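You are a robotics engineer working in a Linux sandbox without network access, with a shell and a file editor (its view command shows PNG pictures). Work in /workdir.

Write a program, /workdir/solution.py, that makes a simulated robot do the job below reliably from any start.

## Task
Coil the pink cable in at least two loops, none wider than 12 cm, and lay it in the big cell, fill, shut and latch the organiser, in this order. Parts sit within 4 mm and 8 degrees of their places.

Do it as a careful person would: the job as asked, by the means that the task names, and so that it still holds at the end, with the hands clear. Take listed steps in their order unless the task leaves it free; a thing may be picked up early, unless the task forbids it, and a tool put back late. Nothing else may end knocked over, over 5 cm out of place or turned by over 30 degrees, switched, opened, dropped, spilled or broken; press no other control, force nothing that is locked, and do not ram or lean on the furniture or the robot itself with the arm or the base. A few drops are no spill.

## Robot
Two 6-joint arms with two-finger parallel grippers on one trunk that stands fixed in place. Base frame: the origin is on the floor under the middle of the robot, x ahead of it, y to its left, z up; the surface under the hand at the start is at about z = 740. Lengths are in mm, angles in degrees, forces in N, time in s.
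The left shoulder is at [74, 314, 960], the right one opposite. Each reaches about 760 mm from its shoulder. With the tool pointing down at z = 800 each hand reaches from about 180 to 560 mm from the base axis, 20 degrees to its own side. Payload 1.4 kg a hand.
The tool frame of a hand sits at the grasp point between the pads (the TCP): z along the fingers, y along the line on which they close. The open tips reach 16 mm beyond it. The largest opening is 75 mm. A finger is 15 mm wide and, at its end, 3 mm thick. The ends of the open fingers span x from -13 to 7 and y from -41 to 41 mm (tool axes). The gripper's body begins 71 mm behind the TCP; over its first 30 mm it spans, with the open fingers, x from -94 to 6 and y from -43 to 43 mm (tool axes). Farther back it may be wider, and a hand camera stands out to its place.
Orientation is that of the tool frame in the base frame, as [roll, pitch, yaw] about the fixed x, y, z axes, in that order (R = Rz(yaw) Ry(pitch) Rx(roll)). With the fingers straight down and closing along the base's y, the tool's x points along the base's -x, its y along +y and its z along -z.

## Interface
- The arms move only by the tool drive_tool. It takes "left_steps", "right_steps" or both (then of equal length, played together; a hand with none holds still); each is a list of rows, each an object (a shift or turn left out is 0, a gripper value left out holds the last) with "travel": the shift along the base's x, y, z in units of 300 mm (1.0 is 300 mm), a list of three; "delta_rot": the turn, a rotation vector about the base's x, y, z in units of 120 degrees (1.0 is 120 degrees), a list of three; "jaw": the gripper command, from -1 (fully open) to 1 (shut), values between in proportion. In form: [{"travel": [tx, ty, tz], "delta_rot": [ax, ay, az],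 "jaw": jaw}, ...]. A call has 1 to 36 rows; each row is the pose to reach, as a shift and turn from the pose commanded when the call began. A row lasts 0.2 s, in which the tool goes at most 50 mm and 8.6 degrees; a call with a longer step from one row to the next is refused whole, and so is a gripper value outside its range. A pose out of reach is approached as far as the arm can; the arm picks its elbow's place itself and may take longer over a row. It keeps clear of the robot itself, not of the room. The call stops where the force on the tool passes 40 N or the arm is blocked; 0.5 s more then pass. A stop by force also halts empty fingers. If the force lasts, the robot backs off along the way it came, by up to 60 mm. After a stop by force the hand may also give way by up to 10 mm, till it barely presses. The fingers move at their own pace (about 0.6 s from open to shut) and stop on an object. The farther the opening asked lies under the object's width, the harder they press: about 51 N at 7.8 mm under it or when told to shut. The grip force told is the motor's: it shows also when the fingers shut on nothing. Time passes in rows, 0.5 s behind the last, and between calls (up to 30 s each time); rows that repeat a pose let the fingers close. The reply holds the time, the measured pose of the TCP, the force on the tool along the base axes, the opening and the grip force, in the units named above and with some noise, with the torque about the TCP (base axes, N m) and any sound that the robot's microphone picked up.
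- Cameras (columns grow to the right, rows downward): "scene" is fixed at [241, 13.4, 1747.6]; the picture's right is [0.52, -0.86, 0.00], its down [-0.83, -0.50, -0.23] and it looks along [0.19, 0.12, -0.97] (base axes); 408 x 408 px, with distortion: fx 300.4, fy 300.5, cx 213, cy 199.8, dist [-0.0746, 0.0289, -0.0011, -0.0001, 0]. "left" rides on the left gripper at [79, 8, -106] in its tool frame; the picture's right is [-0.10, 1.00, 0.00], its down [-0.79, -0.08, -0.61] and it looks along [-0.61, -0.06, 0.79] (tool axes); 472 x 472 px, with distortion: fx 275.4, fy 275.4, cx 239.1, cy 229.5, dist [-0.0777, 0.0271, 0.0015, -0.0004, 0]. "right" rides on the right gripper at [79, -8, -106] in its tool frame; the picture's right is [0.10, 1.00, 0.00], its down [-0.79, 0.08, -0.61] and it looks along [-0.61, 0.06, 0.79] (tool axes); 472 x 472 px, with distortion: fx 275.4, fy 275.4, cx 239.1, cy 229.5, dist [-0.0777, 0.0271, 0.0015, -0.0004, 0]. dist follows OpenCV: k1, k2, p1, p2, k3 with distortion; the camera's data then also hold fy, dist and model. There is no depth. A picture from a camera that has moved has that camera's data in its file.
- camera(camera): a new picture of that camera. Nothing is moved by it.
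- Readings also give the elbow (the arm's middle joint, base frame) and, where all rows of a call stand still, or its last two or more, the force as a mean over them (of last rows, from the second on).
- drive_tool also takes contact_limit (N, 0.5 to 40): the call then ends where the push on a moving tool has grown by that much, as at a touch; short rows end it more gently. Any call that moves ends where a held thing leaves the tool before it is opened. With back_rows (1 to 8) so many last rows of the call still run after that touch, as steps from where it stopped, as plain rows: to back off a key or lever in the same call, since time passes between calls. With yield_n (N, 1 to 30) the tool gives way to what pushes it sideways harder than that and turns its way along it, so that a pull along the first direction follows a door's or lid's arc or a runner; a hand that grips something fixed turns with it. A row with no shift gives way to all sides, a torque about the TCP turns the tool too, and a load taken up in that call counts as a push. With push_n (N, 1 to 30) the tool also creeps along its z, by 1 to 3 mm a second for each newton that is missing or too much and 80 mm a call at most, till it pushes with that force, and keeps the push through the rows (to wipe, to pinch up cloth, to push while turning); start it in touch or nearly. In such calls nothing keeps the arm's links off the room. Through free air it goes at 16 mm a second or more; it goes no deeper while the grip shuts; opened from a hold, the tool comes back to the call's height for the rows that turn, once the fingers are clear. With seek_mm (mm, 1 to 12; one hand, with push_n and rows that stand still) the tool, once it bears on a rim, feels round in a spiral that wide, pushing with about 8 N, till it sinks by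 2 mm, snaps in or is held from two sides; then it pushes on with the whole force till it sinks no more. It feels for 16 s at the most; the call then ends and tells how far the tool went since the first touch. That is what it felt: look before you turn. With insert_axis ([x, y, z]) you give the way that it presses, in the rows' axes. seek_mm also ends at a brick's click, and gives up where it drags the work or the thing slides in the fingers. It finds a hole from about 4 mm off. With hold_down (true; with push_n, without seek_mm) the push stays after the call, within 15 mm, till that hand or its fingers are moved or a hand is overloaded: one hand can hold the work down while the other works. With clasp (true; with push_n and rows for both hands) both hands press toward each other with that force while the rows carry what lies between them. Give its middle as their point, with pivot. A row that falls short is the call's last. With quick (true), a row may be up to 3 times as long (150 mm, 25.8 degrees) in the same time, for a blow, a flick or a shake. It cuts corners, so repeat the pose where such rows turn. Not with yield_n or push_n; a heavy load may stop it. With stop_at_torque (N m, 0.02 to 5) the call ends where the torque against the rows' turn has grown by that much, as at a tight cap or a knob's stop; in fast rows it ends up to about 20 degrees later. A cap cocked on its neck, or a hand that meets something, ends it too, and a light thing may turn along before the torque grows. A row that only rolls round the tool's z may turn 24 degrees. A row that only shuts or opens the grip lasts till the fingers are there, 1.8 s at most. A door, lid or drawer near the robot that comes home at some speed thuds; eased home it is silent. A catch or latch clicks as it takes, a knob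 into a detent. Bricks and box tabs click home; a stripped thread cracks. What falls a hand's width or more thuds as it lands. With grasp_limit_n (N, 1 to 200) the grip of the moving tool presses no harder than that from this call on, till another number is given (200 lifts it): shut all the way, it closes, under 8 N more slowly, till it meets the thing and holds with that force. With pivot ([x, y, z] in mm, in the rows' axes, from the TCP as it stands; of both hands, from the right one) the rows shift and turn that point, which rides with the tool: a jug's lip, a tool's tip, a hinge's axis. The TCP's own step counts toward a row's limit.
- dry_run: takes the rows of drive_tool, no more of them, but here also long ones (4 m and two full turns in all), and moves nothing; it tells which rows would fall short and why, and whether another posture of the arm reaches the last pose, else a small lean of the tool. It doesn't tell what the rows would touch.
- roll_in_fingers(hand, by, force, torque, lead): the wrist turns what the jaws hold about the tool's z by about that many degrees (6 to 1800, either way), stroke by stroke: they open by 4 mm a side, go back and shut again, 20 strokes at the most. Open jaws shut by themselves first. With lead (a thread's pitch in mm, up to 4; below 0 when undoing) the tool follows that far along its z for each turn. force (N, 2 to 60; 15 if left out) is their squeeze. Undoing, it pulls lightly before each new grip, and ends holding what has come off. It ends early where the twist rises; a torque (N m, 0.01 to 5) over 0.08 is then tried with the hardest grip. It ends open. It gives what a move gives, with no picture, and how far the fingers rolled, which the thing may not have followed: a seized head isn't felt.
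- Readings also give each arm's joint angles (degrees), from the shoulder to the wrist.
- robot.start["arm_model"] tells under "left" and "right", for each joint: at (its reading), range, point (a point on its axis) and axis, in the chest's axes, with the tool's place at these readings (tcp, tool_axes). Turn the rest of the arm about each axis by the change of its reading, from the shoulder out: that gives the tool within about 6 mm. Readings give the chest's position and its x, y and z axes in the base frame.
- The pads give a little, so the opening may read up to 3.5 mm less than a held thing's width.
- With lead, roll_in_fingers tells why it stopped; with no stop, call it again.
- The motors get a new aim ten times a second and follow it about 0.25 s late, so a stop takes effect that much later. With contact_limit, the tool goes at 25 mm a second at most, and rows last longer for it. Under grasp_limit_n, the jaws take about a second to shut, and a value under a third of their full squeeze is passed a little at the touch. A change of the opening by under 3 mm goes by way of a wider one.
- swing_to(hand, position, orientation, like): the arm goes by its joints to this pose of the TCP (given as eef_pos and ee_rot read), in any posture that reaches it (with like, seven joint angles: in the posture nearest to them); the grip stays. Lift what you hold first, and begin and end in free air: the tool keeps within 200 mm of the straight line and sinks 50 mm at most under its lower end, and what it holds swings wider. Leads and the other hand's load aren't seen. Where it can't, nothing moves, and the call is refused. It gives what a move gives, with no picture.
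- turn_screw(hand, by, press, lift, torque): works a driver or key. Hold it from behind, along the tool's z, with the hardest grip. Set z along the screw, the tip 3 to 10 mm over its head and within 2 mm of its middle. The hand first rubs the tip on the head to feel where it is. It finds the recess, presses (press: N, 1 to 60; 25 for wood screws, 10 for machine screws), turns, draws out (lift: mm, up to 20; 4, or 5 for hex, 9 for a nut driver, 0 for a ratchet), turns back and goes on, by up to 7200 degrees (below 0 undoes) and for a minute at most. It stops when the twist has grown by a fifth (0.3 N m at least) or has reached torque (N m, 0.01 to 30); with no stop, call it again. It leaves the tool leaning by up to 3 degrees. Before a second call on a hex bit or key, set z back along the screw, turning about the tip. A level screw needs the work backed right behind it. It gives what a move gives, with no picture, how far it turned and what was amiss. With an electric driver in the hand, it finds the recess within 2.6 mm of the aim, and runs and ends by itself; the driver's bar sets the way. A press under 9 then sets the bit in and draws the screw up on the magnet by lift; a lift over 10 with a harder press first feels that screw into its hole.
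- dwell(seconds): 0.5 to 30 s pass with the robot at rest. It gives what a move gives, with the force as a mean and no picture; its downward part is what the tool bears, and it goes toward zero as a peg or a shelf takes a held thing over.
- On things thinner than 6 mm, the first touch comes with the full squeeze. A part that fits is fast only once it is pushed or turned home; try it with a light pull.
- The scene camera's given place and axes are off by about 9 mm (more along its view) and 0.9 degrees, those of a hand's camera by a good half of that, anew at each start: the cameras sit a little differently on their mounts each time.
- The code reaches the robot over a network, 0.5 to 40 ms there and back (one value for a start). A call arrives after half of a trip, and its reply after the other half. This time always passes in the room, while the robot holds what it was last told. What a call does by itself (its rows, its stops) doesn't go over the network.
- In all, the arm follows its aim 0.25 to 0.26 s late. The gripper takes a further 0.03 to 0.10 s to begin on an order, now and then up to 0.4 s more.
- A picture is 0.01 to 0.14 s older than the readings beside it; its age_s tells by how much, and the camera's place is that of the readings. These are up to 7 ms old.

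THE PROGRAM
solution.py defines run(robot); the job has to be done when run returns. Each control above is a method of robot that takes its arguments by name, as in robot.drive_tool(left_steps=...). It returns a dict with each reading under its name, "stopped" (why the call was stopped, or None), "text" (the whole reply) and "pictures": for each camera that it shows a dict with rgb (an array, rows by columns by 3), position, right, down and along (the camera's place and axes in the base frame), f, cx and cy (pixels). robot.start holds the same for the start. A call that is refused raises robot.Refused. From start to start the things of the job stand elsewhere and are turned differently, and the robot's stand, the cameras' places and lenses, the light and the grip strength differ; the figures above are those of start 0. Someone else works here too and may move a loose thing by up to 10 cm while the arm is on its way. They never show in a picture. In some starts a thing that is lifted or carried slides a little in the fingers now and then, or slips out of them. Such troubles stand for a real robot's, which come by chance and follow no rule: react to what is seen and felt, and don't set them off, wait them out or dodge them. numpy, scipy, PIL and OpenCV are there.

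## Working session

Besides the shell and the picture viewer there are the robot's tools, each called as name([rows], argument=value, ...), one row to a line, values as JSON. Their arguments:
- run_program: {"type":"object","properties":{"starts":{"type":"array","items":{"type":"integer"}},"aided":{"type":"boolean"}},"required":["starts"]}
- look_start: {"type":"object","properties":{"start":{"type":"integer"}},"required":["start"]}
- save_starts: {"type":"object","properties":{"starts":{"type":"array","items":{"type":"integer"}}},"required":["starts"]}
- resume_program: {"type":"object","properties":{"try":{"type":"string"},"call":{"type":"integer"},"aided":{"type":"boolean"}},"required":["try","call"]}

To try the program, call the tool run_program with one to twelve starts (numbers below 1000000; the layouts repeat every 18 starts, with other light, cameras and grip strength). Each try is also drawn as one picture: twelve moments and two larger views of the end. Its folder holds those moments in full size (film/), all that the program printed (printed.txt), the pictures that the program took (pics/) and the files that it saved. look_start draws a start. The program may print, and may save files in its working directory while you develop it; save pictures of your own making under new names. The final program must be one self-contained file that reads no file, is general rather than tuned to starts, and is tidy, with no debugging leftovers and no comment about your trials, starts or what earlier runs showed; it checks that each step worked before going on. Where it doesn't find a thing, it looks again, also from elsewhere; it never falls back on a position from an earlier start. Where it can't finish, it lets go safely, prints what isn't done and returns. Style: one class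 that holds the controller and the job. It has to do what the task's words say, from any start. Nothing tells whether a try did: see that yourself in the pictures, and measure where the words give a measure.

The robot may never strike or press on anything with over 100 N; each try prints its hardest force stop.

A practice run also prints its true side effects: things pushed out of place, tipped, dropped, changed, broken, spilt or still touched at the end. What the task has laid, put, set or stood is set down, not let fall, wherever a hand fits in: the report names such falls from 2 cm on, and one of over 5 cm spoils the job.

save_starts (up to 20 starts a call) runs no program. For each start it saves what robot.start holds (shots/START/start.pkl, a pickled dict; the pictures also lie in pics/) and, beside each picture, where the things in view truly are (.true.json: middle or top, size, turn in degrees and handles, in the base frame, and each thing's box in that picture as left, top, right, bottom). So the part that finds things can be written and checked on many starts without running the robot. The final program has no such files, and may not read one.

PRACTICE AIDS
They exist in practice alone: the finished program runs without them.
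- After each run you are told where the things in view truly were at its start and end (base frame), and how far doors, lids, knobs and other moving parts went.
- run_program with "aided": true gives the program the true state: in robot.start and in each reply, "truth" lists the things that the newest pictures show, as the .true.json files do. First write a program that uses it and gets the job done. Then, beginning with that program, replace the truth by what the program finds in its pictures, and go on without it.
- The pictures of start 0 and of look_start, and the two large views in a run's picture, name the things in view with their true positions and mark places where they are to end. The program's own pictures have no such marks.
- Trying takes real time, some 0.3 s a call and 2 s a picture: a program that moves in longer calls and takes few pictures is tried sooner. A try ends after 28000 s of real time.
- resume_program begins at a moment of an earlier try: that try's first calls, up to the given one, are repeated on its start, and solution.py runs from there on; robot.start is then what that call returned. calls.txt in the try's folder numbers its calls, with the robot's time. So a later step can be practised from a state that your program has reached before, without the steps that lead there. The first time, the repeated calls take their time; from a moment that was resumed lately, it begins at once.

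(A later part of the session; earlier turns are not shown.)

```bash
cd /workdir && sed -n 420,860p dev/job.py
```

```text
    def spot_box(self, view, centre=(330, 20), radius=190, yaws=np.arange(-50, 51, 2.0), lifts=(0,)):
        """Score and pose (x, y, heading, seeming lift) of the best match of the organiser's rim in a view."""
        centre, best, half = np.array(centre, float), (0.0, None), radius + 150
        for yaw, lift in product(yaws, lifts):
            top = self.overhead(view, view['bright'], centre, half, RIM + lift, yaw, 2.0, np.nan)
            ridges = []
            for axis in (0, 1):
                ridge = np.nan_to_num(top - np.maximum(np.roll(top, 2, axis), np.roll(top, -2, axis)))
                ridge = ndi.uniform_filter1d(np.clip(ridge, -0.03, 0.08), 7, 1 - axis)
                ridges.append(ndi.maximum_filter1d(ridge, 3, axis).clip(0))
            score = 0
            for (a, b), weight in zip(LINES[:RIM_LINES, :, 1::-1], (1, 1, 1, 1, 2, 2)):
                axis, length = int(a[0] != b[0]), int(np.linalg.norm(b - a) / 2)
                line = ndi.uniform_filter1d(ridges[axis], length, 1 - axis) * length * weight
                score = score + np.roll(line, -np.round((a + b) / 4).astype(int), (0, 1))
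            score = score[75:-75, 75:-75]
            if score.max() > best[0]:
                back, left = (np.array(np.unravel_index(score.argmax(), score.shape)) - radius // 2) * 2.0
                best = score.max(), np.r_[centre + back * heading(yaw) + left * heading(yaw + 90), yaw, lift]
        return best

    def edges(self, view, box, lines, reach):
        """Points on the organiser's lines, each with the nearest bright ridge in the view and the normal there."""
        counts = (np.linalg.norm(lines[:, 1] - lines[:, 0], axis=1) / 4).astype(int)
        points = np.vstack([np.linspace(a, b, n) for (a, b), n in zip(lines, counts)])
        ahead = points + np.repeat((lines[:, 1] - lines[:, 0]) / counts[:, None], counts, 0)
        pixels = self.project(view, self.placed(points, box))
        along = self.project(view, self.placed(ahead, box)) - pixels
        along /= np.linalg.norm(along, axis=1)[:, None] + 1e-9
        normal = np.c_[-along[:, 1], along[:, 0]]
        offsets = np.arange(-reach - 3, reach + 3.1, 0.5)
        across = pixels[:, None] + offsets[:, None] * normal[:, None]
        profile = np.mean([ndi.map_coordinates(view['bright'], (across + k * along[:, None]).T[::-1], order=1,
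                                               cval=np.nan).T for k in (-2, 0, 2)], 0)
        flanks = profile[:, :-12], profile[:, 12:]
        ridge = np.nan_to_num(profile[:, 6:-6] - 0.6 * np.maximum(*flanks) - 0.4 * np.minimum(*flanks))
        offsets = offsets[6:-6]
        peak = (ridge * np.exp(-0.5 * (offsets / reach) ** 2)).argmax(1)
        inner = np.clip(peak, 1, len(offsets) - 2)
        before, top, after = (ridge[np.arange(len(ridge)), inner + k] for k in (-1, 0, 1))
        offset = offsets[inner] + np.clip(0.25 * (before - after) / np.minimum(before - 2 * top + after, -1e-6), -.5, .5)
        good = (top > 0.04) & (peak == inner)
        return points[good], (pixels + offset[:, None] * normal)[good], normal[good]

    def edge_terms(self, view, box, found):
        """Distances of found edges from the model's, and their slopes for the arm's errors and the box's pose."""
        points, pixels, normal = found
        hand, (pos, rot) = view['hand'], self.camera(view)
        world = self.placed(points, box)
        now = self.project(view, world, (pos, rot))
        slope = np.stack([((self.project(view, world + 0.1 * e, (pos, rot)) - now) * normal).sum(1) / 0.1
                          for e in np.eye(3)], 1)
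        _, tool, pivots, axes = self.chain(hand, view['angles'] + self.error[hand][:6])

        def about(pivot, axis):
            return np.radians((np.cross(axis, world - pivot) * slope).sum(1))
        arm = np.c_[np.transpose([-about(p, a) for p, a in zip(pivots, axes)]), -slope @ tool,
                    np.transpose([-about(pos, a) for a in tool.T])]
        return ((pixels - now) * normal).sum(1), arm, np.c_[slope[:, :2], about(np.r_[box[:2], 0], [0, 0, 1]), slope[:, 2]]

    def fingertips(self, views):
        """Pixels of the two open fingertips, which stand dark in all the views of one hand."""
        grey = np.percentile([view['rgb'].mean(2) / np.median(view['rgb'][:200]) for view in views], 75, 0)
        found = []
        for x, y in np.round(self.tip_pixels(views[0])).astype(int):
            patch = ndi.gaussian_filter(grey[y - 40:y + 60, x - 45:x + 45], 0.7)
            level = 0.55 * np.percentile(patch[-25:], 25) + 0.45 * np.percentile(patch[:25], 15)
            labels = ndi.label(ndi.binary_opening(patch < level, np.ones((2, 2))))[0]
            rows, cols = np.nonzero(labels == np.bincount(labels[-1], minlength=2)[1:].argmax() + 1)
            found.append([cols[rows < rows.min() + 3].mean() + x - 45, rows.min() + y - 40.5])
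        return np.array(found)

    def tip_pixels(self, view):
        """Where the open fingertips should show in a view."""
        pos, rot = self.corrected(view['hand'], view['angles'], *view['tool'])
        return self.project(view, pos + np.array([[6, -39, 15.5], [6, 39, 15.5]]) @ rot.T)

    def tip_terms(self, view, found):
        """Distances of the found fingertips from the model's, and their slopes for the camera's mount."""
        error, now, slopes = self.error[view['hand']], self.tip_pixels(view), []
        for k in range(6, 12):
            error[k] += 0.01
            slopes.append((self.tip_pixels(view) - now).ravel() / 0.01)
            error[k] -= 0.01
        return (found - now).ravel(), np.transpose(slopes)

    def calibrate(self, views):
        """Fit both arms' joint offsets and camera mounts, and the organiser's pose, to its lines in the views."""
        self.box = np.median([view['box'][:3] for view in views], 0)
        prior = np.r_[np.tile([2.0] * 5 + [3.0] + [3.5] * 3 + [0.5] * 3, 2), 100, 100, 100] ** -2.0
        own = [[view for view in views if view['hand'] == hand] for hand in HANDS]
        tips = [self.fingertips(some) for some in own]
        for first, (count, reach) in enumerate(((RIM_LINES, 6), (RIM_LINES, 8), (RIM_LINES, 5), (None, 5), (None, 3.5),
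                                                (None, 2.5), (None, 2.5))):
            found = [self.edges(view, self.box if first else view['box'], LINES[:count], reach) for view in views]
            for scale in (4, 1, 0.4) if first else (100, 10, 3, 1):
                normal = np.diag(prior)
                pull = -prior * np.r_[self.error['left'], self.error['right'], 0, 0, 0]
                for view, edges in zip(views, found):
                    miss, arm, box = self.edge_terms(view, self.box, edges)
                    jac = np.zeros((len(miss), 27))
                    jac[:, 12 * HANDS.index(view['hand']):][:, :12], jac[:, 24:] = arm, box[:, :3]
                    weighted = jac.T * 0.25 / (1 + (miss / (scale * reach / 2)) ** 2)
                    normal, pull = normal + weighted @ jac, pull + weighted @ miss
                    view['fit'] = int((np.abs(miss) < 1).sum())
                for k, (some, seen) in enumerate(zip(own, tips)):
                    (miss, jac), mount = self.tip_terms(some[0], seen), slice(12 * k + 6, 12 * k + 12)
                    if abs(miss[1] - miss[3]) < 5 and abs(miss[0] - miss[2]) < 18:
                        normal[mount, mount] += 10 * jac.T @ jac
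                        pull[mount] += 10 * jac.T @ miss
                step = np.linalg.solve(normal, pull)
                self.error = {hand: self.error[hand] + step[12 * k:12 * k + 12] for k, hand in enumerate(HANDS)}
                self.box = self.box + step[24:]

    def register(self, views, box):
        """Match the organiser in each view and calibrate; again from the result while some views do not fit."""
        for attempt in range(3):
            for view in views:
                view['score'], view['box'] = self.spot_box(view, box[:2], 60, box[2] + np.arange(-14, 15, 2.0),
                                                           np.arange(-32, 33, 8.0))
            good = [view for view in views if view['score'] > 14]
            if any(sum(view['hand'] == hand for view in good) < 3 for hand in HANDS):
                return False
            self.calibrate(good)
            box = self.box
            if min(view['fit'] for view in good) > 200:
                break
        return np.median([view['fit'] for view in good]) > 150

    def relocate(self, view, radius=100, swing=24):
        """Take the organiser's pose anew from one view; False if that does not show it."""
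        score, box = self.spot_box(view, self.box[:2], radius, self.box[2] + np.arange(-swing, swing + 1, 2.0))
        if score < 10:
            return self.note('no box', score) or False
        for count, reach in ((RIM_LINES, 6), (BODY_LINES, 4), (BODY_LINES, 2.5), (BODY_LINES, 2.5)):
            found = self.edges(view, box, LINES[:count], reach)
            for scale in (4, 1, 0.4):
                miss, _, jac = self.edge_terms(view, box, found)
                weighted = jac.T / (1 + (miss / (scale * reach / 2)) ** 2)
                box = box + np.linalg.solve(weighted @ jac + 0.2 * np.eye(4), weighted @ miss - [0, 0, 0, 0.2 * box[3]])
        self.note('relocate', round(score), np.sum(np.abs(miss) < 1), box[:3] - self.box, round(box[3], 1))
        if np.sum(np.abs(miss) < 1) < 50:
            return False
        self.box, self.lift = box[:3], box[3]
        return True

    def search_box(self):
        """A first guess at the organiser's pose."""
        for hand in HANDS:
            for point in ((300, 50), (370, 60), (310, -60), (310, 180), (450, 0)):
                view = self.look(hand, point, lean=10, height=960)
                score, found = self.spot_box(view) if view else (0, None)
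                if score > 20:
                    return found
            self.park(hand)
        raise self.Failed('the organiser was not found')

    def survey(self):
        """Find the organiser and calibrate both arms on it."""
        for higher in (0, 25, -15):
            for hand in sorted(HANDS, key=lambda h: -SIDE[h] * self.pose(h)[0][1]):
                self.park(hand)
            views, box = [], self.search_box()
            middle = self.placed([30, 25, TABLE], box)
            for hand, side in SIDE.items():
                self.park(OTHER[hand])
                for swing, lean, roll, height in ((70, 0, 0, 930), (45, 20, 0, 940), (20, 0, 18, 890), (0, 0, 0, 870),
                                                  (-10, 25, 0, 900), (-45, 0, -12, 910), (-70, 0, 0, 930)):
                    views.append(self.look(hand, middle, yaw=self.radial(hand, middle) + side * swing, lean=lean,
                                           roll=side * roll, height=height + higher))
            self.park('right')
            views = list(filter(None, views))
            if self.register(views, box):
                self.target = {hand: self.chain(hand, self.aims[hand] + self.error[hand][:6])[:2] for hand in HANDS}
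                self.note('box', self.box, [(round(view['score']), view.get('fit')) for view in views], *self.error.values())
                return views
            self.error = {hand: np.zeros(12) for hand in HANDS}
        raise self.Failed('the arms could not be calibrated on the organiser')

    # ---------------------------------------------------------------- the pink cable

    def pink_map(self, view, centre, half, height=TABLE + 3):
        """How pink the table is round a place, one cell a millimetre; not a number where the view misses it."""
        return self.overhead(view, view['pink'], np.asarray(centre, float), half, height, fill=np.nan)

    def plugs(self, view, centre, half, height=TABLE + 5, thinnest=3.7):
        """The pink plugs in a view, widest first, as (middle of the body, heading that it points to, width)."""
        top = self.pink_map(view, centre, half, height)
        mask = np.nan_to_num(top) > max(0.3, 0.55 * np.percentile(top[top > 0.3], 90) if np.any(top > 0.3) else 1)
        depth = ndi.distance_transform_edt(mask)
        labels, count = ndi.label(ndi.gaussian_filter(depth, 1.0) > thinnest)
        cells, found = np.argwhere(mask), []
        for label in range(1, count + 1):
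            middle = np.average(np.argwhere(labels == label), 0, depth[labels == label] ** 2)
            offsets = cells - middle
            reach = np.linalg.norm(offsets, axis=1)
            rays = middle + np.arange(9, 23)[:, None, None] * heading(np.arange(0, 360, 6.0)).T
            filled = ndi.uniform_filter1d(ndi.map_coordinates(mask * 1.0, rays.T, order=1).mean(1), 3, mode='wrap')
            course = 6.0 * np.argmax(filled - 0.6 * np.roll(filled, 30))
            ring = (reach > 15) & (reach < 21)
            neck = offsets[ring & (offsets @ heading(course) > 0.87 * reach)]
            width = 2 * depth[labels == label].max() - 1
            unseen = np.isnan(top[tuple(slice(max(int(c) - 18, 0), int(c) + 19) for c in middle)]).any()
            if len(neck) > 3 and not unseen and width < 24 and (width > 10.4 or ring.sum() < 1.3 * len(neck)):
                found.append((np.asarray(centre)[:2] + middle - half, bearing(-neck.mean(0)), width))
        return sorted(found, key=lambda plug: -plug[2])

    def wanted_plugs(self, view, centre, half, wanted):
        """The plugs in a view that pass a test; if there is none, those that lie on their edge and look thin."""
        for thinnest in (3.7, 2.6) if view else ():
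            found = [plug for plug in self.plugs(view, centre, half, thinnest=thinnest) if wanted(plug)]
            if found:
                return found
        return []

    def find_plug(self, hand, places, wanted):
        """Look at one place after another till a plug is seen that passes a test."""
        for place in places:
            view = self.look(hand, place, yaw=0.6 * self.radial(hand, place), lean=10, height=950)
            for plug in self.wanted_plugs(view, place, 220, wanted):
                return plug
        return None

    def cable_map(self, views):
        """Pink map of the right half of the table from several views, and the plugs that they show."""
        top, plugs = 0.0, []
        for place, view in views:
            top = np.fmax(top, self.pink_map(view, MAP_CENTRE, MAP_HALF, self.draped))
            plugs += [plug + (np.linalg.norm(plug[0] - place),) for plug in self.plugs(view, place, 200)]
        kept = []
        for plug in sorted(plugs, key=lambda plug: plug[3]):
            if all(np.linalg.norm(plug[0] - other[0]) > 18 for other in kept):
                kept.append(plug[:3])
        return top, sorted(kept, key=lambda plug: -plug[2])

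    @staticmethod
    def trace(top, cell, course, length, corners=None):
        """Cells, 4 mm apart, of the pinkest smooth line from a cell of a map, and how pink each is; it may have corners."""
        score = ndi.gaussian_filter(np.clip(np.nan_to_num(top, nan=0.35), 0, 0.7), 1.0)
        swings = np.arange(-21, 22, 3.5)
        cells, courses, totals, steps = np.array([cell], float), np.array([course], float), np.zeros(1), []
        for along in np.arange(4, length, 4):
            stiff = corners is not None and np.abs(np.array(corners) - along).min() > 15
            courses = (courses[:, None] + swings).ravel()
            cells = np.repeat(cells, len(swings), 0) + 4 * heading(courses).T
            pink = ndi.map_coordinates(score, cells.T, order=1)
            totals = (totals[:, None] - (0.003 if stiff else 0.0005) * swings ** 2).ravel() + pink - 0.8 * (pink < 0.15)
            order = np.argsort(-totals)
            bins = np.round(np.c_[cells / 3, courses / 12][order]).astype(int) @ [1 << 24, 1 << 12, 1]
            keep = order[np.sort(np.unique(bins, return_index=True)[1])[:300]]
            cells, courses, totals = cells[keep], courses[keep], totals[keep]
            steps.append((cells, pink[keep], keep // len(swings)))
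        best, line = 0, []
        for cells, pink, parents in steps[::-1]:
            line.append([*cells[best], pink[best]])
            best = parents[best]
        return np.array(line)[::-1, :2], np.array(line)[::-1, 2]

    def cable(self):
        """The cable as it lies, as points 4 mm apart from the wide plug on, or None."""
        near, far = 255, np.clip(self.box[0] + 160, 440, 510)
        views, origin = [], MAP_CENTRE - MAP_HALF
        for places in ([(near, -30), (far, -60), (far, -290), (near, -270)], [(near, -470), (far, -470)]):
            for x, y in places:
                place = np.array([x, self.box[1] + y])
                view = self.look('right', place, yaw=0.6 * self.radial('right', place), lean=5, height=950)
                views += [(place, view)] if view else []
            if views and len(views) <= 4:
                self.relocate(views[0][1])
            top, plugs = self.cable_map(views)
            for point, pointing, width in plugs:
                cells, pink = self.trace(top, point - 12 * heading(pointing) - origin, pointing + 180, CABLE)
                line = cells + origin
                lost = (pink < 0.25) & (line[:, 0] > 205)
                ends = [other for other in plugs if other[0] is not point and np.linalg.norm(other[0] - line[-1]) < 45]
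                self.note('cable', np.round(point), round(pointing), round(width), lost.sum(), len(ends))
                whole = lost.sum() < 12 and ends
                if whole or width > 14 and lost[:130].sum() < 8 and (len(views) > 4 or pink[:130].min() > 0.2):
                    line = line[::-1] if whole and ends[0][2] > width + 1.5 else line
                    self.plot(top, line - origin)
                    return line
        self.plot(top, np.zeros((0, 2)))
        return None

    def local(self, points):
        """How far places lie behind and to the left of the middle of the big cell."""
        return tuple((np.asarray(points)[..., :2] - self.box[:2]) @ heading(self.box[2] + k) for k in (0, 90))

    def off_box(self, points):
        """How far places lie outside the open organiser, seen from above."""
        back, left = self.local(points)
        return np.hypot(np.maximum(np.abs(back - 68) - 138, 0), np.maximum(np.abs(left - 33.5) - 102, 0))

    def in_cell(self, points):
        """How far places lie inside the walls of the big cell."""
        back, left = self.local(points)
        return np.minimum(61 - np.abs(back), 65 - np.abs(left))

    def draped(self, points):
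        """The likely height of cable that lies over these places."""
        return np.interp(self.off_box(points), (10, 110), (RIM + 3, TABLE + 3))

    def relief(self, points):
        """Height of the table and the open organiser under these places, its walls taken thick."""
        back, left = self.local(points)
        lid = RIM - 0.146 * (back - HINGE)
        return np.select([self.in_cell(points) > 4, (np.abs(back) < 70) & (np.abs(left - 33.5) < 107),
                          (np.abs(back - 130) < 55) & (np.abs(left - 33.5) < 94), self.off_box(points) < 6],
                         [TABLE + 2, RIM, lid - 6, lid], TABLE)

    def clears_box(self, pos, rot, width):
        """Whether the fingers, open this wide, keep off the organiser."""
        edge = np.vstack([np.linspace([x0, side * (width / 2 + 3), TIP], [x1, side * (width / 2 + 14), -71], 12)
                          for x0, x1 in ((-9, -94), (7, 7)) for side in (-1, 1)])
        points = pos + edge @ rot.T
        return np.all(points[:, 2] > np.where(self.relief(points) > TABLE + 2, self.relief(points) - 3, 0))

    def strand_grip(self, hand, line, indices, leans, flips=(0,), asides=(0, -15, 15)):
        """The first of these points of the cable that a hand can pinch cleanly, with its heading, the yaw and the lean."""
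        for k in indices:
            others = np.delete(line, slice(max(k - 9, 0), k + 10), 0)
            if np.linalg.norm(others - line[k], axis=1).min() < 22 or self.relief(line[k]) == RIM:
                continue
            surface = RIM - 8 if self.in_cell(line[k]) > 0 else self.relief(line[k])
            course = bearing(line[k - 3] - line[k + 3])
            for aside, lean, flip in product(asides, leans, flips):
                rot = facing(course + flip + aside, lean)
                pos = self.resting(hand, line[k], rot, 28, surface)
                if self.clears_box(pos, rot, 28) and all(self.reachable(hand, pos + shift, rot, 6) for shift in ([-8, 0, -8], [0, 0, 50])):
                    return k, course, course + flip + aside, lean
        return None

    def locate_strand(self, point, course, hands, thick):
        """Place in space of the strand or plug near a point, from a view on either side of it, or None."""
        across = np.r_[heading(course + 90), 0]
        for side, hand, aside in product((0, 12, -12, 24, -24), hands, (0, 35, -35, -70, 70)):
            goals = [self.aim(hand, point, yaw=self.radial(hand, point) + aside, height=885,
                              tilt=turn(np.r_[heading(course), 0], side + tilt)) for tilt in (-15, 15)]
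            if all(goals) and abs(np.subtract(*(pos + rot @ CAMERA for pos, rot in goals)) @ across) > 95:
                break
        else:
            return self.note('no stereo')
        views = []
        for goal in goals:
            self.move(hand, *goal, jaw=75, hold=1)
            views.append(self.picture(hand))
        if hand != hands[0]:
            self.park(hand)
        best = (0.0, None)
        for height, swing in product(np.arange(TABLE + 3, 815, 2.5), np.arange(-20, 21, 4.0)):
            first, second = (self.overhead(view, view['pink'], point, (14 - thick // 3, 22), height, course + swing).clip(0, 0.8)
                             for view in views)
            match = ndi.uniform_filter1d(np.nan_to_num(np.fmin(first, second)).mean(0), thick | 1) - 0.003 * np.abs(np.arange(-22, 23))
            if match.max() > best[0]:
                best = match.max(), np.r_[point + (match.argmax() - 22) * heading(course + swing + 90), height]
        self.note('strand', hand, point, round(course), round(best[0], 2), best[1])
        return best[1] if best[0] > 0.25 else None

    def strand_pose(self, hand, point, rot, width):
        """The lowest place of a hand whose open fingers stand round a point of the cable and clear of the organiser, or None."""
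        for depth in (8, 5, 2):
            pos = self.resting(hand, point, rot, width, max(point[2] - depth, self.relief(point)))
            if self.clears_box(pos - [0, 0, self.level[hand]], rot, width):
                return pos
        return None

    def pinch_strand(self, hand, point, rot, thick=3):
        """Pinch the cable at a point in space, on the table or off it; False if there is no room or more is caught."""
        width, floor = 24 + thick, float(self.relief(point))
        pos = self.strand_pose(hand, point, rot, width)
        if pos is None or not self.approach(hand, pos, rot, jaw=width):
            return self.note('no room', point) or False
        if point[2] < floor + 9:
            self.pinch(hand, point, rot, width, floor, firmly=floor < RIM)
        else:
            self.move(hand, pos + [0, 0, 25], rot, step=25)
            lag = np.clip(self.pose(hand)[0] - self.target[hand][0], -8, 8)
            self.move(hand, pos - lag, step=15, hold=1)
            self.move(hand, jaw=0, hold=3)
        if self.opening(hand) > thick + 3:
            self.note('caught', self.opening(hand))
            self.let_go(hand)
            return False
        return True

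    def holds(self, hand):
        """Whether the pink cable is seen to leave a hand's shut fingertips."""
        view = self.picture(hand)
        pos, rot = self.pose(hand)
        x, y = np.round(self.project(view, pos + rot @ [10, 0, 13])).astype(int)
        width = 2 * ndi.distance_transform_edt(view['pink'][y - 20:y + 21, x - 20:x + 21] > 0.3)[8:-8, 8:-8]
        self.note('holds', hand, round(width.max(), 1), np.sum(width > 6.5), self.opening(hand))
        return np.sum(width > 6.5) > 12 or 0.6 < self.opening(hand) < 6

    def approach(self, hand, pos, rot, **options):
        """Go to a place above a pose, clear of all that lies on the table."""
        for up in (100, 80, 65, 50):
            if self.reachable(hand, pos + [0, 0, up], rot, 1):
                break
        return self.move(hand, pos + [0, 0, up], rot, **options)

    def bow(self, along):
        """Place and heading on the curve that the cable should lie in, this far from the cell toward the wide plug."""
        steps = np.linspace(0, along, 40)
        courses = np.clip(45 - np.degrees(steps / 105), -90, 100)
        return self.box[:2] + heading(courses).mean(1) * along, courses[-1]

    def take_middle(self):
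        """Draw the cable across the big cell and pinch its middle; gives the left hand's lean, the cable and that point of it."""
        wanted = int(MIDDLE / 4)
        near = sorted(range(wanted - 70, wanted + 25), key=lambda k: abs(k - wanted))
        missed = True
        for attempt in range(9):
            line = self.cable()
            if line is None:
                continue
            grip = final = None
            if not missed:
                self.park('right')
                grip = final = self.strand_grip('left', line, [k for k in near[:9] if self.off_box(line[k]) < 60], (-12,))
                grip = grip or self.strand_grip('left', line, near, (0, -12, 12, 24), (0, 180))
                self.note('left grip', grip and (4 * (grip[0] - wanted), line[grip[0]] - self.box[:2], np.round(grip[1:])))
            if grip is None:
                pointing, missed = bearing(line[0] - line[2]), False
                self.fetch((line[0] + 12 * heading(pointing), pointing, 16))
                continue
            k, course, yaw, lean = grip
            point = np.r_[line[k], TABLE + 2] if self.off_box(line[k]) > 110 else self.locate_strand(line[k], course, HANDS, 3)
            missed = point is None or not self.pinch_strand('left', point, facing(yaw, lean))
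            if not missed:
                self.rise('left', 820)
                missed = not self.holds('left')
                if missed:
                    self.let_go('left')
            if not missed:
                if final:
                    return lean, line, k
                spot, new = self.bow(4 * (wanted - k))
                turned = self.radial('left', line[k]) + wrap(yaw - self.radial('left', line[k]))
                self.sweep('left', [(*line[k], 815, turned), (*(spot + 25 * heading(new + 45)), 830, turned + wrap(new - course)),
                                    (*spot, RIM + 14, turned + wrap(new - course))], lean)
```

```bash
cd /workdir && sed -n 860,1270p dev/job.py
```

```text
                                    (*spot, RIM + 14, turned + wrap(new - course))], lean)
                self.let_go('left', 30)
            self.park('left')
        raise self.Failed('the middle of the pink cable could not be gripped')

    def fetch(self, plug):
        """Draw the cable toward the organiser by its wide plug, and lay that down again on the right."""
        grip = self.grip_plug(plug, 0)
        if grip:
            yaw, lean, _ = grip
            cell, spot = self.box[:2], self.parking()
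            self.sweep('right', [(*self.tip('right')[:2], 830, yaw), (*(cell + [20, -60]), 930, 50), (*(cell + [50, 150]), 980, 60),
                                 (*(cell + [120, 100]), 930, 10), (spot[0] + 15, cell[1] - 20, 870, -60),
                                 (*spot, 790, -90), (*spot, TABLE + 7, -90)], lean)
            self.let_go('right')

    def parking(self):
        """Where the wide plug lies out of the way."""
        return np.array([min(self.box[0] + 180, 525), self.box[1] - 200])

    def sweep(self, hand, waypoints, pitch=0.0, wish=(0.0, 0.0), **options):
        """Carry the fingertips through (x, y, z, yaw), leaning as needed and turning as far as the wrist goes."""
        waypoints = np.array(waypoints, float)
        dense = [waypoints[0]]
        for a, b in zip(waypoints, waypoints[1:]):
            count = int(max(np.linalg.norm((b - a)[:3]) / 80, abs(b[3] - a[3]) / 24)) + 1
            dense += list(np.linspace(a, b, count + 1)[1:])
        goals, lean, leans = [], np.array(wish, float), []
        for *point, yaw in dense[::-1]:
            radial = self.radial(hand, point)
            for room, choices in ((132, 5), (126, 5), (120, 5), (114, 30), (108, 90), (96, 130)):
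                turned = np.clip(yaw, radial - room, radial + room)
                found = self.posture(hand, np.array(point), turned, pitch, 0.7 * lean + 0.3 * np.array(wish), choices)
                if found:
                    *goal, lean = found
                    goals.append(goal)
                    leans.append((round(turned), *lean))
                    break
            else:
                leans.append((round(yaw), 'none'))
        self.note('sweep', [l for l in leans[::-1] if l[1] == 'none' or np.hypot(*l[1:]) > 42], leans[-1], leans[0])
        self.yaw = leans[0][0]
        return bool(goals) and self.drive(hand, *goals[::-1], **options)

    def posture(self, hand, point, yaw, pitch, wish, choices=60):
        """The pose with the fingertips at a point whose lean is nearest to a wished one, with that lean."""
        for lean in LEANS[np.argsort(np.linalg.norm(LEANS - wish, axis=1))][:choices]:
            rot = spin([-lean[1], lean[0], 0]) @ facing(yaw, pitch)
            if self.reachable(hand, point - rot @ PAD, rot):
                return point - rot @ PAD, rot, lean
        return None

    def settle(self, hand):
        """Make up for the joints' give, so that the hand truly stands where it was sent."""
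        pos, rot = self.target[hand]
        self.move(hand, pos + np.clip(pos - self.pose(hand)[0], -12, 12), step=20)

    def sink(self, hand, height):
        """Make up for the joints' give on the way down, so that the fingertips are truly this low."""
        self.move(hand, self.target[hand][0] + [0, 0, np.clip(height - self.tip(hand)[2], -14, 0)], step=5)

    def anchor(self, pitch, yaw, radius, height, roll=42.0):
        """Hold the middle of the cable over the side of the big cell, with the left hand leaning out of the way."""
        options = product((0, 6, 12, 20, 30), (0, 8, 16), (0, -8, -16, 8, -26))
        for back, less, more in sorted(options, key=lambda option: 1.5 * option[0] + option[1] + abs(option[2]) / 2):
            course = yaw - back * np.sign(yaw - 10)
            rot = turn(np.r_[heading(course), 0], less - roll) @ facing(course, pitch + more)
            pos = np.r_[self.box[:2] + radius * heading(course + 90), TABLE + height] - rot @ PAD
            if self.reachable('left', pos - [8, 0, 0], rot):
                (back or less or more) and self.note('anchor', course, roll - less, more, pitch)
                self.move('left', pos, rot, step=25)
                return self.settle('left')
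        raise self.Failed('the left hand cannot hold the cable over the big cell')

    def plug_stance(self, point, pointing, sense, width=36):
        """Yaw and lean of the right hand on a plug: turned as far against the sense as it goes, else along the plug."""
        radial, point = self.radial('right', point), np.r_[point, TABLE][:3]
        most = 162 if width <= 30 else 140
        first = radial - sense * most + sense * ((sense * (pointing - radial) + most) % 180) if sense else pointing
        options = product((0, 180) if sense else (0,), range(0, most - 112, 7), (0, 12, -12, 24, -24, 36, 46))
        for flip, aside, lean in sorted(options, key=lambda option: option[0] + 2 * option[1] + abs(option[2])):
            yaw = first + sense * flip - aside * np.sign(first - radial)
            rot = facing(yaw, lean)
            pos = self.strand_pose('right', point, rot, width)
            if (pos is not None and (pos + np.array([[-130, 0, -130], CAMERA]) @ rot.T)[:, 0].max() < max(570, point[0] + 45)
                    and all(self.reachable('right', pos + [0, 0, up], rot) for up in (-8, 50))):
                return yaw, lean, first + sense * flip
        return None

    def grip_plug(self, plug, sense):
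        """Grip a plug with the right hand, after a closer look; gives the hand's yaw and lean and the plug's heading."""
        point, _, width = plug
        view = self.look('right', point, yaw=0.6 * self.radial('right', point), height=880)
        near = [seen for seen in (self.plugs(view, point, 110) if view else []) if abs(seen[2] - width) < 3.5]
        point, pointing, _ = min(near or [plug], key=lambda seen: np.linalg.norm(seen[0] - point))
        stance = self.plug_stance(point, pointing, sense)
        if stance is None:
            return self.note('no stance', point, pointing)
        yaw, lean, along = stance
        self.approach('right', self.resting('right', point, facing(yaw, lean), 36, TABLE), facing(yaw, lean))
        held = 8 < self.pinch('right', point, facing(yaw, lean), 36) < 18
        self.note('grip', np.round(point - self.box[:2]), round(pointing), 'yaw', round(yaw), lean, self.opening('right'))
        if not held:
            self.grip('right', 36)
            self.rise('right', 850)
            return None
        return yaw, lean, pointing + yaw - along

    def let_go(self, hand, wider=12):
        self.grip(hand, self.opening(hand) + wider, hold=1)
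        pos, rot = self.target[hand]
        self.move(hand, pos - 70 * rot[:, 2] if rot[2, 2] < -0.8 else pos + [0, 0, 70], step=25)

    def park_plug(self, places):
        """Lay the wide plug out of the way of the small one."""
        for attempt in range(3):
            plug = self.find_plug('right', places, lambda plug: plug[2] > 14)
            grip = plug and self.grip_plug(plug, 0)
            if grip:
                spot = self.parking()
                self.sweep('right', [(*self.tip('right')[:2], 800, grip[0]), (*spot, 800, -85), (*spot, TABLE + 7, -85)], grip[1])
                return self.let_go('right')

    def draw_aside(self, line, length):
        """Draw the small plug away from the wide one, by the cable behind it."""
        if min(np.linalg.norm(line[-1] - place) for place in (line[0], self.parking())) > 130:
            return
        for k in (-30, -40, -22):
            course = bearing(line[k + 3] - line[k - 3])
            point = self.locate_strand(line[k], course, ['right'], 3)
            stance = point is not None and self.plug_stance(point[:2], course, 0, 27)
            if stance and self.pinch_strand('right', np.r_[point[:2], TABLE + 2], facing(*stance[:2])):
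                spot = self.tip('left')[:2] + (length + 4 * k - 45) * heading(-88)
                self.put_down([(*point[:2], TABLE + 25, stance[0]), (*spot, TABLE + 25, -45), (*spot, TABLE + 6, -45)], stance[1])
                return

    def end_test(self, sense):
        """A test for the plug of one half of the cable, while that is not yet in the big cell."""
        return lambda plug: self.in_cell(plug[0]) < 0 and (sense < 0 or plug[2] < 14)

    def straighten(self, sense, length, places):
        """Draw one half of the cable out by its plug; gives where to look for that."""
        plug = self.find_plug('right', places, self.end_test(sense))
        grip = plug and self.grip_plug(plug, -sense)
        self.note('straighten', grip)
        if not grip:
            return places
        (yaw, lean, pointing), pull, kinks = grip, LOBES[sense]['pull'], len(self.kinks[sense])
        spot = self.tip('left')[:2] + (length - 50 - 45 * kinks) * heading(pull)
        goal = yaw - sense * (wrap(sense * (pointing - pull) - 80 * kinks - 20) + 70)
        return self.put_down([(*plug[0], TABLE + 70, yaw), (*spot, TABLE + 60, goal), (*spot, TABLE + 7, goal)], lean) + places

    def tail(self, sense, places):
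        """The last stretch of one half of the cable, as points 4 mm apart from its plug on, with all the pink near it."""
        plug = self.find_plug('right', places, self.end_test(sense))
        if plug is None:
            return None
        centre = plug[0] - 35 * heading(plug[1])
        yaw = 0.6 * self.radial('right', centre)
        view = self.look('right', centre - 45 * heading(yaw), yaw=yaw, height=915)
        seen = self.wanted_plugs(view, centre, 130, self.end_test(sense))
        if not seen:
            return None
        point, pointing, _ = min(seen, key=lambda other: np.linalg.norm(other[0] - plug[0]) - 5 * other[2])
        top = self.pink_map(view, centre, 180, TABLE + 2)
        cells, pink = self.trace(top, point - 12 * heading(pointing) - centre + 180, pointing + 180, 170, [0] + self.kinks[sense])
        self.show(view, centre, 180, cells)
        return cells + centre - 180, pink, np.argwhere(np.nan_to_num(top) > 0.3) + centre - 180

    def grip_tail(self, sense, along, places):
        """Pinch the bare cable about this far behind a plug; gives the stretch ahead, the hand's yaw and lean and the cable's heading."""
        found = self.tail(sense, places)
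        if found is None:
            return self.note('no tail')
        line, pink, cells = found
        for k in sorted(range(max(int(along / 4) - 4, 3), int(along / 4) + 4), key=lambda k: abs(4 * k + 4 - along)):
            course = bearing(line[k - 2] - line[k + 2])
            offsets = cells - line[k]
            beside = np.abs(offsets @ heading(course + 90))[np.abs(offsets @ heading(course)) < 13]
            width = min(30.0, 2 * beside[beside > 8].min(initial=99) - 10)
            stance = width > 15 and self.off_box(line[k]) > 12 and pink[k] > 0.38 and np.mean(pink[:k + 3] > 0.25) > 0.85 and self.plug_stance(line[k], course, sense, width)
            if stance:
                break
        else:
            return self.note('no tail grip', along, line[k] - self.box[:2], round(width), np.mean(pink[:k + 3] > 0.25))
        yaw, lean, parallel = stance
        rot = facing(yaw, lean)
        self.approach('right', self.resting('right', line[k], rot, width, TABLE), rot)
        opening = self.pinch('right', line[k], rot, width)
        self.note('tail', 4 * k + 4, np.round(line[k] - self.box[:2]), round(course), 'yaw', round(yaw), lean, round(width), opening)
        if opening > 5.5:
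            self.let_go('right')
            return None
        end = line[0] + (31 - 4 * sense) * heading(bearing(line[0] - line[2]))
        return np.vstack([end, line[:k]]) - line[k], yaw, lean, course + yaw - parallel

    def put_down(self, way, lean):
        """Carry the cable along a way that ends on the table, and leave it there; gives where to look for it."""
        self.sweep('right', way, lean)
        self.sink('right', TABLE + 6)
        self.let_go('right', 16)
        end = np.array(way[-1][:2])
        return [end, end + [60, -100], end + [-50, -100], end + [100, 50]]

    def turning_place(self, sense, length):
        """Where the end of a half is laid down, turned round, to be gripped anew."""
        at = self.tip('left')[:2] + (0.55 * length + 15) * heading(LOBES[sense]['drop'])
        while self.off_box(at) < 70:
            at[1] -= 5
        return at

    def tauten(self, pull):
        """Creep along a heading till the cable holds the right hand back; gives the distance between the hands, or None."""
        for step in range(12):
            before = self.tip('right')[:2] @ heading(pull)
            self.move('right', self.target['right'][0] + np.r_[9 * heading(pull), 0], step=9)
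            if step and self.tip('right')[:2] @ heading(pull) - before < 4.5:
                return (self.tip('right') - self.tip('left'))[:2] @ heading(pull)
        return None

    def kink(self, sense, length, places):
        """Bend the end of one half of the cable, so that it keeps a hook, and leave that turned toward the cell."""
        plan, pull = LOBES[sense], LOBES[sense]['pull']
        for kink in plan['kinks'][len(self.kinks[sense]):]:
            for attempt in range(5):
                grip = self.grip_tail(sense, kink[0], places)
                if not grip:
                    places = self.straighten(sense, length, places) if attempt % 2 else places
                    continue
                (ahead, yaw, lean, course), held = grip, self.tip('left')[:2]
                straight, along = yaw + wrap(pull - course), 4 * len(ahead)
                spot = held + (length - along - 25) * heading(pull)
                self.sweep('right', [(*self.tip('right')[:2], TABLE + 12, yaw), (*spot, TABLE + 12, straight + 15 * sense)], lean)
                reach = self.tauten(pull)
                self.note('taut', reach and round(reach + along), round(length))
                if reach:
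                    break
                places = self.put_down([(*spot, TABLE + 8, straight)], lean) + places
                self.check_anchor()
            else:
                raise self.Failed('the end of the pink cable could not be gripped')
            spot, length, bent = held + (reach - 10) * heading(pull), reach + along - 5, straight + sense * kink[1]
            self.sweep('right', [(*(spot + 10 * heading(pull)), TABLE + 12, straight + 40 * sense), (*spot, TABLE + 12, bent)], lean)
            self.kinks[sense].append(along + 5)
            if kink != plan['kinks'][-1]:
                way = [(*(spot - 35 * heading(pull) + 10 * heading(pull + 90 * sense)), TABLE + 8, bent - 10 * sense)]
            else:
                at = self.turning_place(sense, length + 20 - along)
                way = [(*(at + [10 * sense, -30]), TABLE + 50, straight + sense * (plan['turn'] - 15)), (*at, TABLE + 6, straight + sense * plan['turn'])]
            places = self.put_down(way, lean)
        return places

    def check_anchor(self):
        if not self.holds('left'):
            raise self.Failed('the pink cable slipped from the left hand')

    def hook_shift(self, point, hook):
        """The least shift of a place for the right hand with which the hook that it holds lies inside the big cell."""
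        shifts = np.array(list(product(range(-40, 41, 4), repeat=2)), float)
        spots = point + shifts
        tight = (np.maximum(7 - self.in_cell(spots[:, None] + hook).min(1), 0) + 2 * np.maximum(21 - self.in_cell(spots), 0)
                 + 2 * np.maximum(58 - np.linalg.norm(spots - self.tip('left')[:2], axis=1), 0))
        best = np.argmin(np.linalg.norm(shifts, axis=1) + 4 * tight)
        self.note('hook', np.round(self.local(point)), np.round(self.local(point + hook[0])), shifts[best], round(tight[best]))
        return shifts[best]

    def lobe(self, sense, length, pitch, places):
        """Make one half of the cable into a loop in the big cell, while the left hand holds the middle."""
        plan = LOBES[sense]
        self.anchor(pitch, *plan['anchor'])
        places = self.kink(sense, length, places)
        self.view_cell()
        leaving, path = plan['yaw'] + 90 + 90 * sense, np.array(plan['path'], float)
        path[:, :2] = self.box[:2] + (path[:, :2] * [sense, 1]) @ turn('z', plan['yaw'])[:2, :2].T
        for stroke in range(7):
            grip = self.grip_tail(sense, HOLD, places)
            if not grip:
                places = self.straighten(sense, length, places) if stroke % 2 else places
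                continue
            ahead, yaw, lean, course = grip
            turned = 250 + wrap(sense * (course - leaving) - 250)
            room = sense * (self.radial('right', self.box) - yaw) + 120
            self.note('stroke', sense, 'turned', round(turned), 'can', round(turned + room))
            start = (*self.tip('right')[:2], TABLE + 50, yaw)
            if turned + room < plan['total'] - 45:
                at = self.turning_place(sense, length - 4 * len(ahead) - 30)
                goal = yaw + sense * (plan['total'] - 185 - turned)
                places = self.put_down([start, (*(at + [10 * sense, -30]), TABLE + 50, goal), (*at, TABLE + 6, goal)], lean)
                continue
            way = np.array([(x, y, TABLE + z, yaw + sense * max(0, plan['total'] - short - turned)) for x, y, z, short in path])
            self.sweep('right', [start, way[0]], lean, (0, -15))
            if not self.holds('right'):
                self.let_go('right')
                continue
            self.anchor(pitch, plan['yaw'], *plan['hold'][0])
            swing = sense * min(sense * (way[-1, 3] - yaw), room + 6)
            way[-3:, :2] += np.outer((0.5, 1, 1), self.hook_shift(way[-1, :2], ahead @ turn('z', swing)[:2, :2].T))
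            self.sweep('right', way, lean, (0, -15))
            self.anchor(pitch, plan['yaw'], *plan['hold'][1])
            self.sink('right', TABLE + 10)
            self.note('laid', round(turned + sense * (self.yaw - yaw)))
            self.let_go('right')
            return
        raise self.Failed('the pink cable could not be laid in a loop')

    def view_cell(self):
        """Look down on the big cell with the right hand, as straight as it can, and take the organiser's pose anew."""
        goals = [self.aim('right', self.box[:2], yaw=self.box[2] + aside, lean=lean, height=height)
                 for aside, lean, height in product((0, 25, -25, -50), (-14, -8), (920, 895))]
        goals = sorted(filter(None, goals), key=lambda goal: np.linalg.norm((goal[0] + goal[1] @ CAMERA - self.box)[:2]) // 25)
        for goal in goals[:5:2]:
            self.move('right', *goal, jaw=75, hold=1)
            view = self.picture('right')
            if self.relocate(view):
                return view
        raise self.Failed('the organiser was not found again')

    def spill(self, view, only_plugs):
        """Place, heading and thickness of a piece of the pink cable that lies on or over the big cell's walls, or None."""
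        def inside(places):
            return np.maximum(self.in_cell(places), self.in_cell(eye[:2] + (places - eye[:2]) * (eye[2] - TABLE - 4) / (eye[2] - RIM)))
        eye, height = self.camera(view)[0], RIM + 3 + self.lift
        self.show(view, self.box[:2], 110, height=height); cv2.imwrite('cellB.png' if only_plugs else 'cell.png', np.uint8(np.clip(1.3 * self.overhead(view, view['rgb'][..., ::-1].copy(), self.box[:2], 85, 749 + self.lift, self.box[2], 0.5), 0, 255))[::-1, ::-1])
        for point, pointing, width in self.plugs(view, self.box[:2], 140, height):
            tip = point + np.arange(-9, 1.3 * width + 1)[:, None] * heading(pointing)
            self.note('plug', np.round(self.local(point)), round(pointing), round(width), round(inside(tip).min(), 1))
            if inside(tip).min() < 0.5 and (not only_plugs or self.in_cell(point) > -50 and width < 14):
                return point, pointing, int(width)
        cells = np.argwhere(ndi.binary_opening(np.nan_to_num(self.pink_map(view, self.box[:2], 140, height)) > 0.3)) + self.box[:2] - 140
        if only_plugs or np.sum(inside(cells) < -1.5) < 15:
            return None
        near = cells[np.linalg.norm(cells - cells[inside(cells).argmin()], axis=1) < 18]
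        axis = np.linalg.svd(near - near.mean(0), full_matrices=False)[2][0]
        return near.mean(0), bearing(axis * np.sign(axis @ (near.mean(0) - self.box[:2]))), 7

    def tuck(self, only_plugs=False):
        """Put back what sticks out of the big cell, a plug with a turn along its loop; True once nothing does."""
        for attempt in range(3 if only_plugs else 7):
            spill = self.spill(self.view_cell(), only_plugs)
            if spill is None:
                return True
            point, pointing, thick = spill
            point, sense = self.locate_strand(point, pointing, ['right'], thick), 1 if thick < 14 else -1
            stance = point is not None and self.plug_stance(point, pointing, sense, 24 + thick)
            self.note('tuck', spill, point, stance)
            if not stance or not self.pinch_strand('right', point, facing(*stance[:2]), thick + 4):
                continue
            yaw, lean, _ = stance
            side, plug = bearing(point[:2] - self.box[:2]), self.opening('right') > 5
            swing = sense * np.clip(60 + wrap(sense * (side - pointing) + 65), 0, 140) if plug else 0.0
            spot = self.box[:2] + 30 * heading(side + 20 * sense * plug)
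            self.note('swing', self.opening('right'), round(swing))
            self.sweep('right', [(*point[:2], max(point[2], RIM) + 10, yaw), (*spot, RIM + 12, yaw + 1.15 * swing),
                                 (*spot, TABLE + 12, yaw + swing)], lean, step=20)
            self.sink('right', TABLE + 11)
            self.let_go('right', 10)
        return False

    def wind(self):
        """Hold the middle of the pink cable over the big cell and lay each half round in it."""
        pitch, line, middle = self.take_middle()
        lengths = {-1: 4.0 * middle, 1: CABLE - 30 - 4 * middle}
        if not self.laid:
            self.draw_aside(line, lengths[1])
            self.park('right')
        self.anchor(pitch, *LOBES[1]['anchor'])
        self.park_plug([self.box[:2] + place for place in ([130, -220], [150, -130], [150, -400], [0, -330])])
        self.keep(pitch, lengths)
        places = [self.box[:2] + place for place in ([70, -300], [100, -200], [0, -380], [150, -400], [100, -50])]
        if not self.laid or self.find_plug('right', places, self.end_test(1)):
            self.lobe(1, lengths[1], pitch, places)
            self.laid = True
            self.tuck(only_plugs=True)
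        self.lobe(-1, lengths[-1], pitch, [self.parking()] + places)
        self.park('right')
        self.anchor(pitch, 24, 44, 30, 12)
        self.anchor(pitch, 24, 46, 12, 12)
        self.let_go('left')
        self.park('left')

    def coil(self):
        """Coil the pink cable in the big cell."""
        for attempt in range(3):
            try:
                self.wind()
            except self.Failed as trouble:
                self.note('AGAIN', trouble)
                self.release()
                continue
            if self.tuck():
                return
        raise self.Failed('the pink cable does not lie coiled in the big cell')

    def release(self):
        """Set down what the hands hold, and take them away."""
        for hand in HANDS[::-1]:
            if self.opening(hand) < 20:
                tip = self.tip(hand)
                self.rise(hand, self.target[hand][0][2] - max(0, tip[2] - self.relief(tip) - 18))
                self.let_go(hand)
            self.park(hand)

    def keep(self, pitch, lengths):
        pickle.dump(dict(error=self.error, box=self.box, level=self.level, pitch=pitch, lengths=lengths), open('state.pkl', 'wb'))
        self.note('anchored', lengths)

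    # ---------------------------------------------------------------- the white cable

    def bundle_match(self, view, pose, camera, part):
        """How well the white cable's pattern at a pose (x, y, heading of its back, lift) correlates with a view."""
        pixels = self.project(view, self.placed(BUNDLE[part], pose), camera)
```

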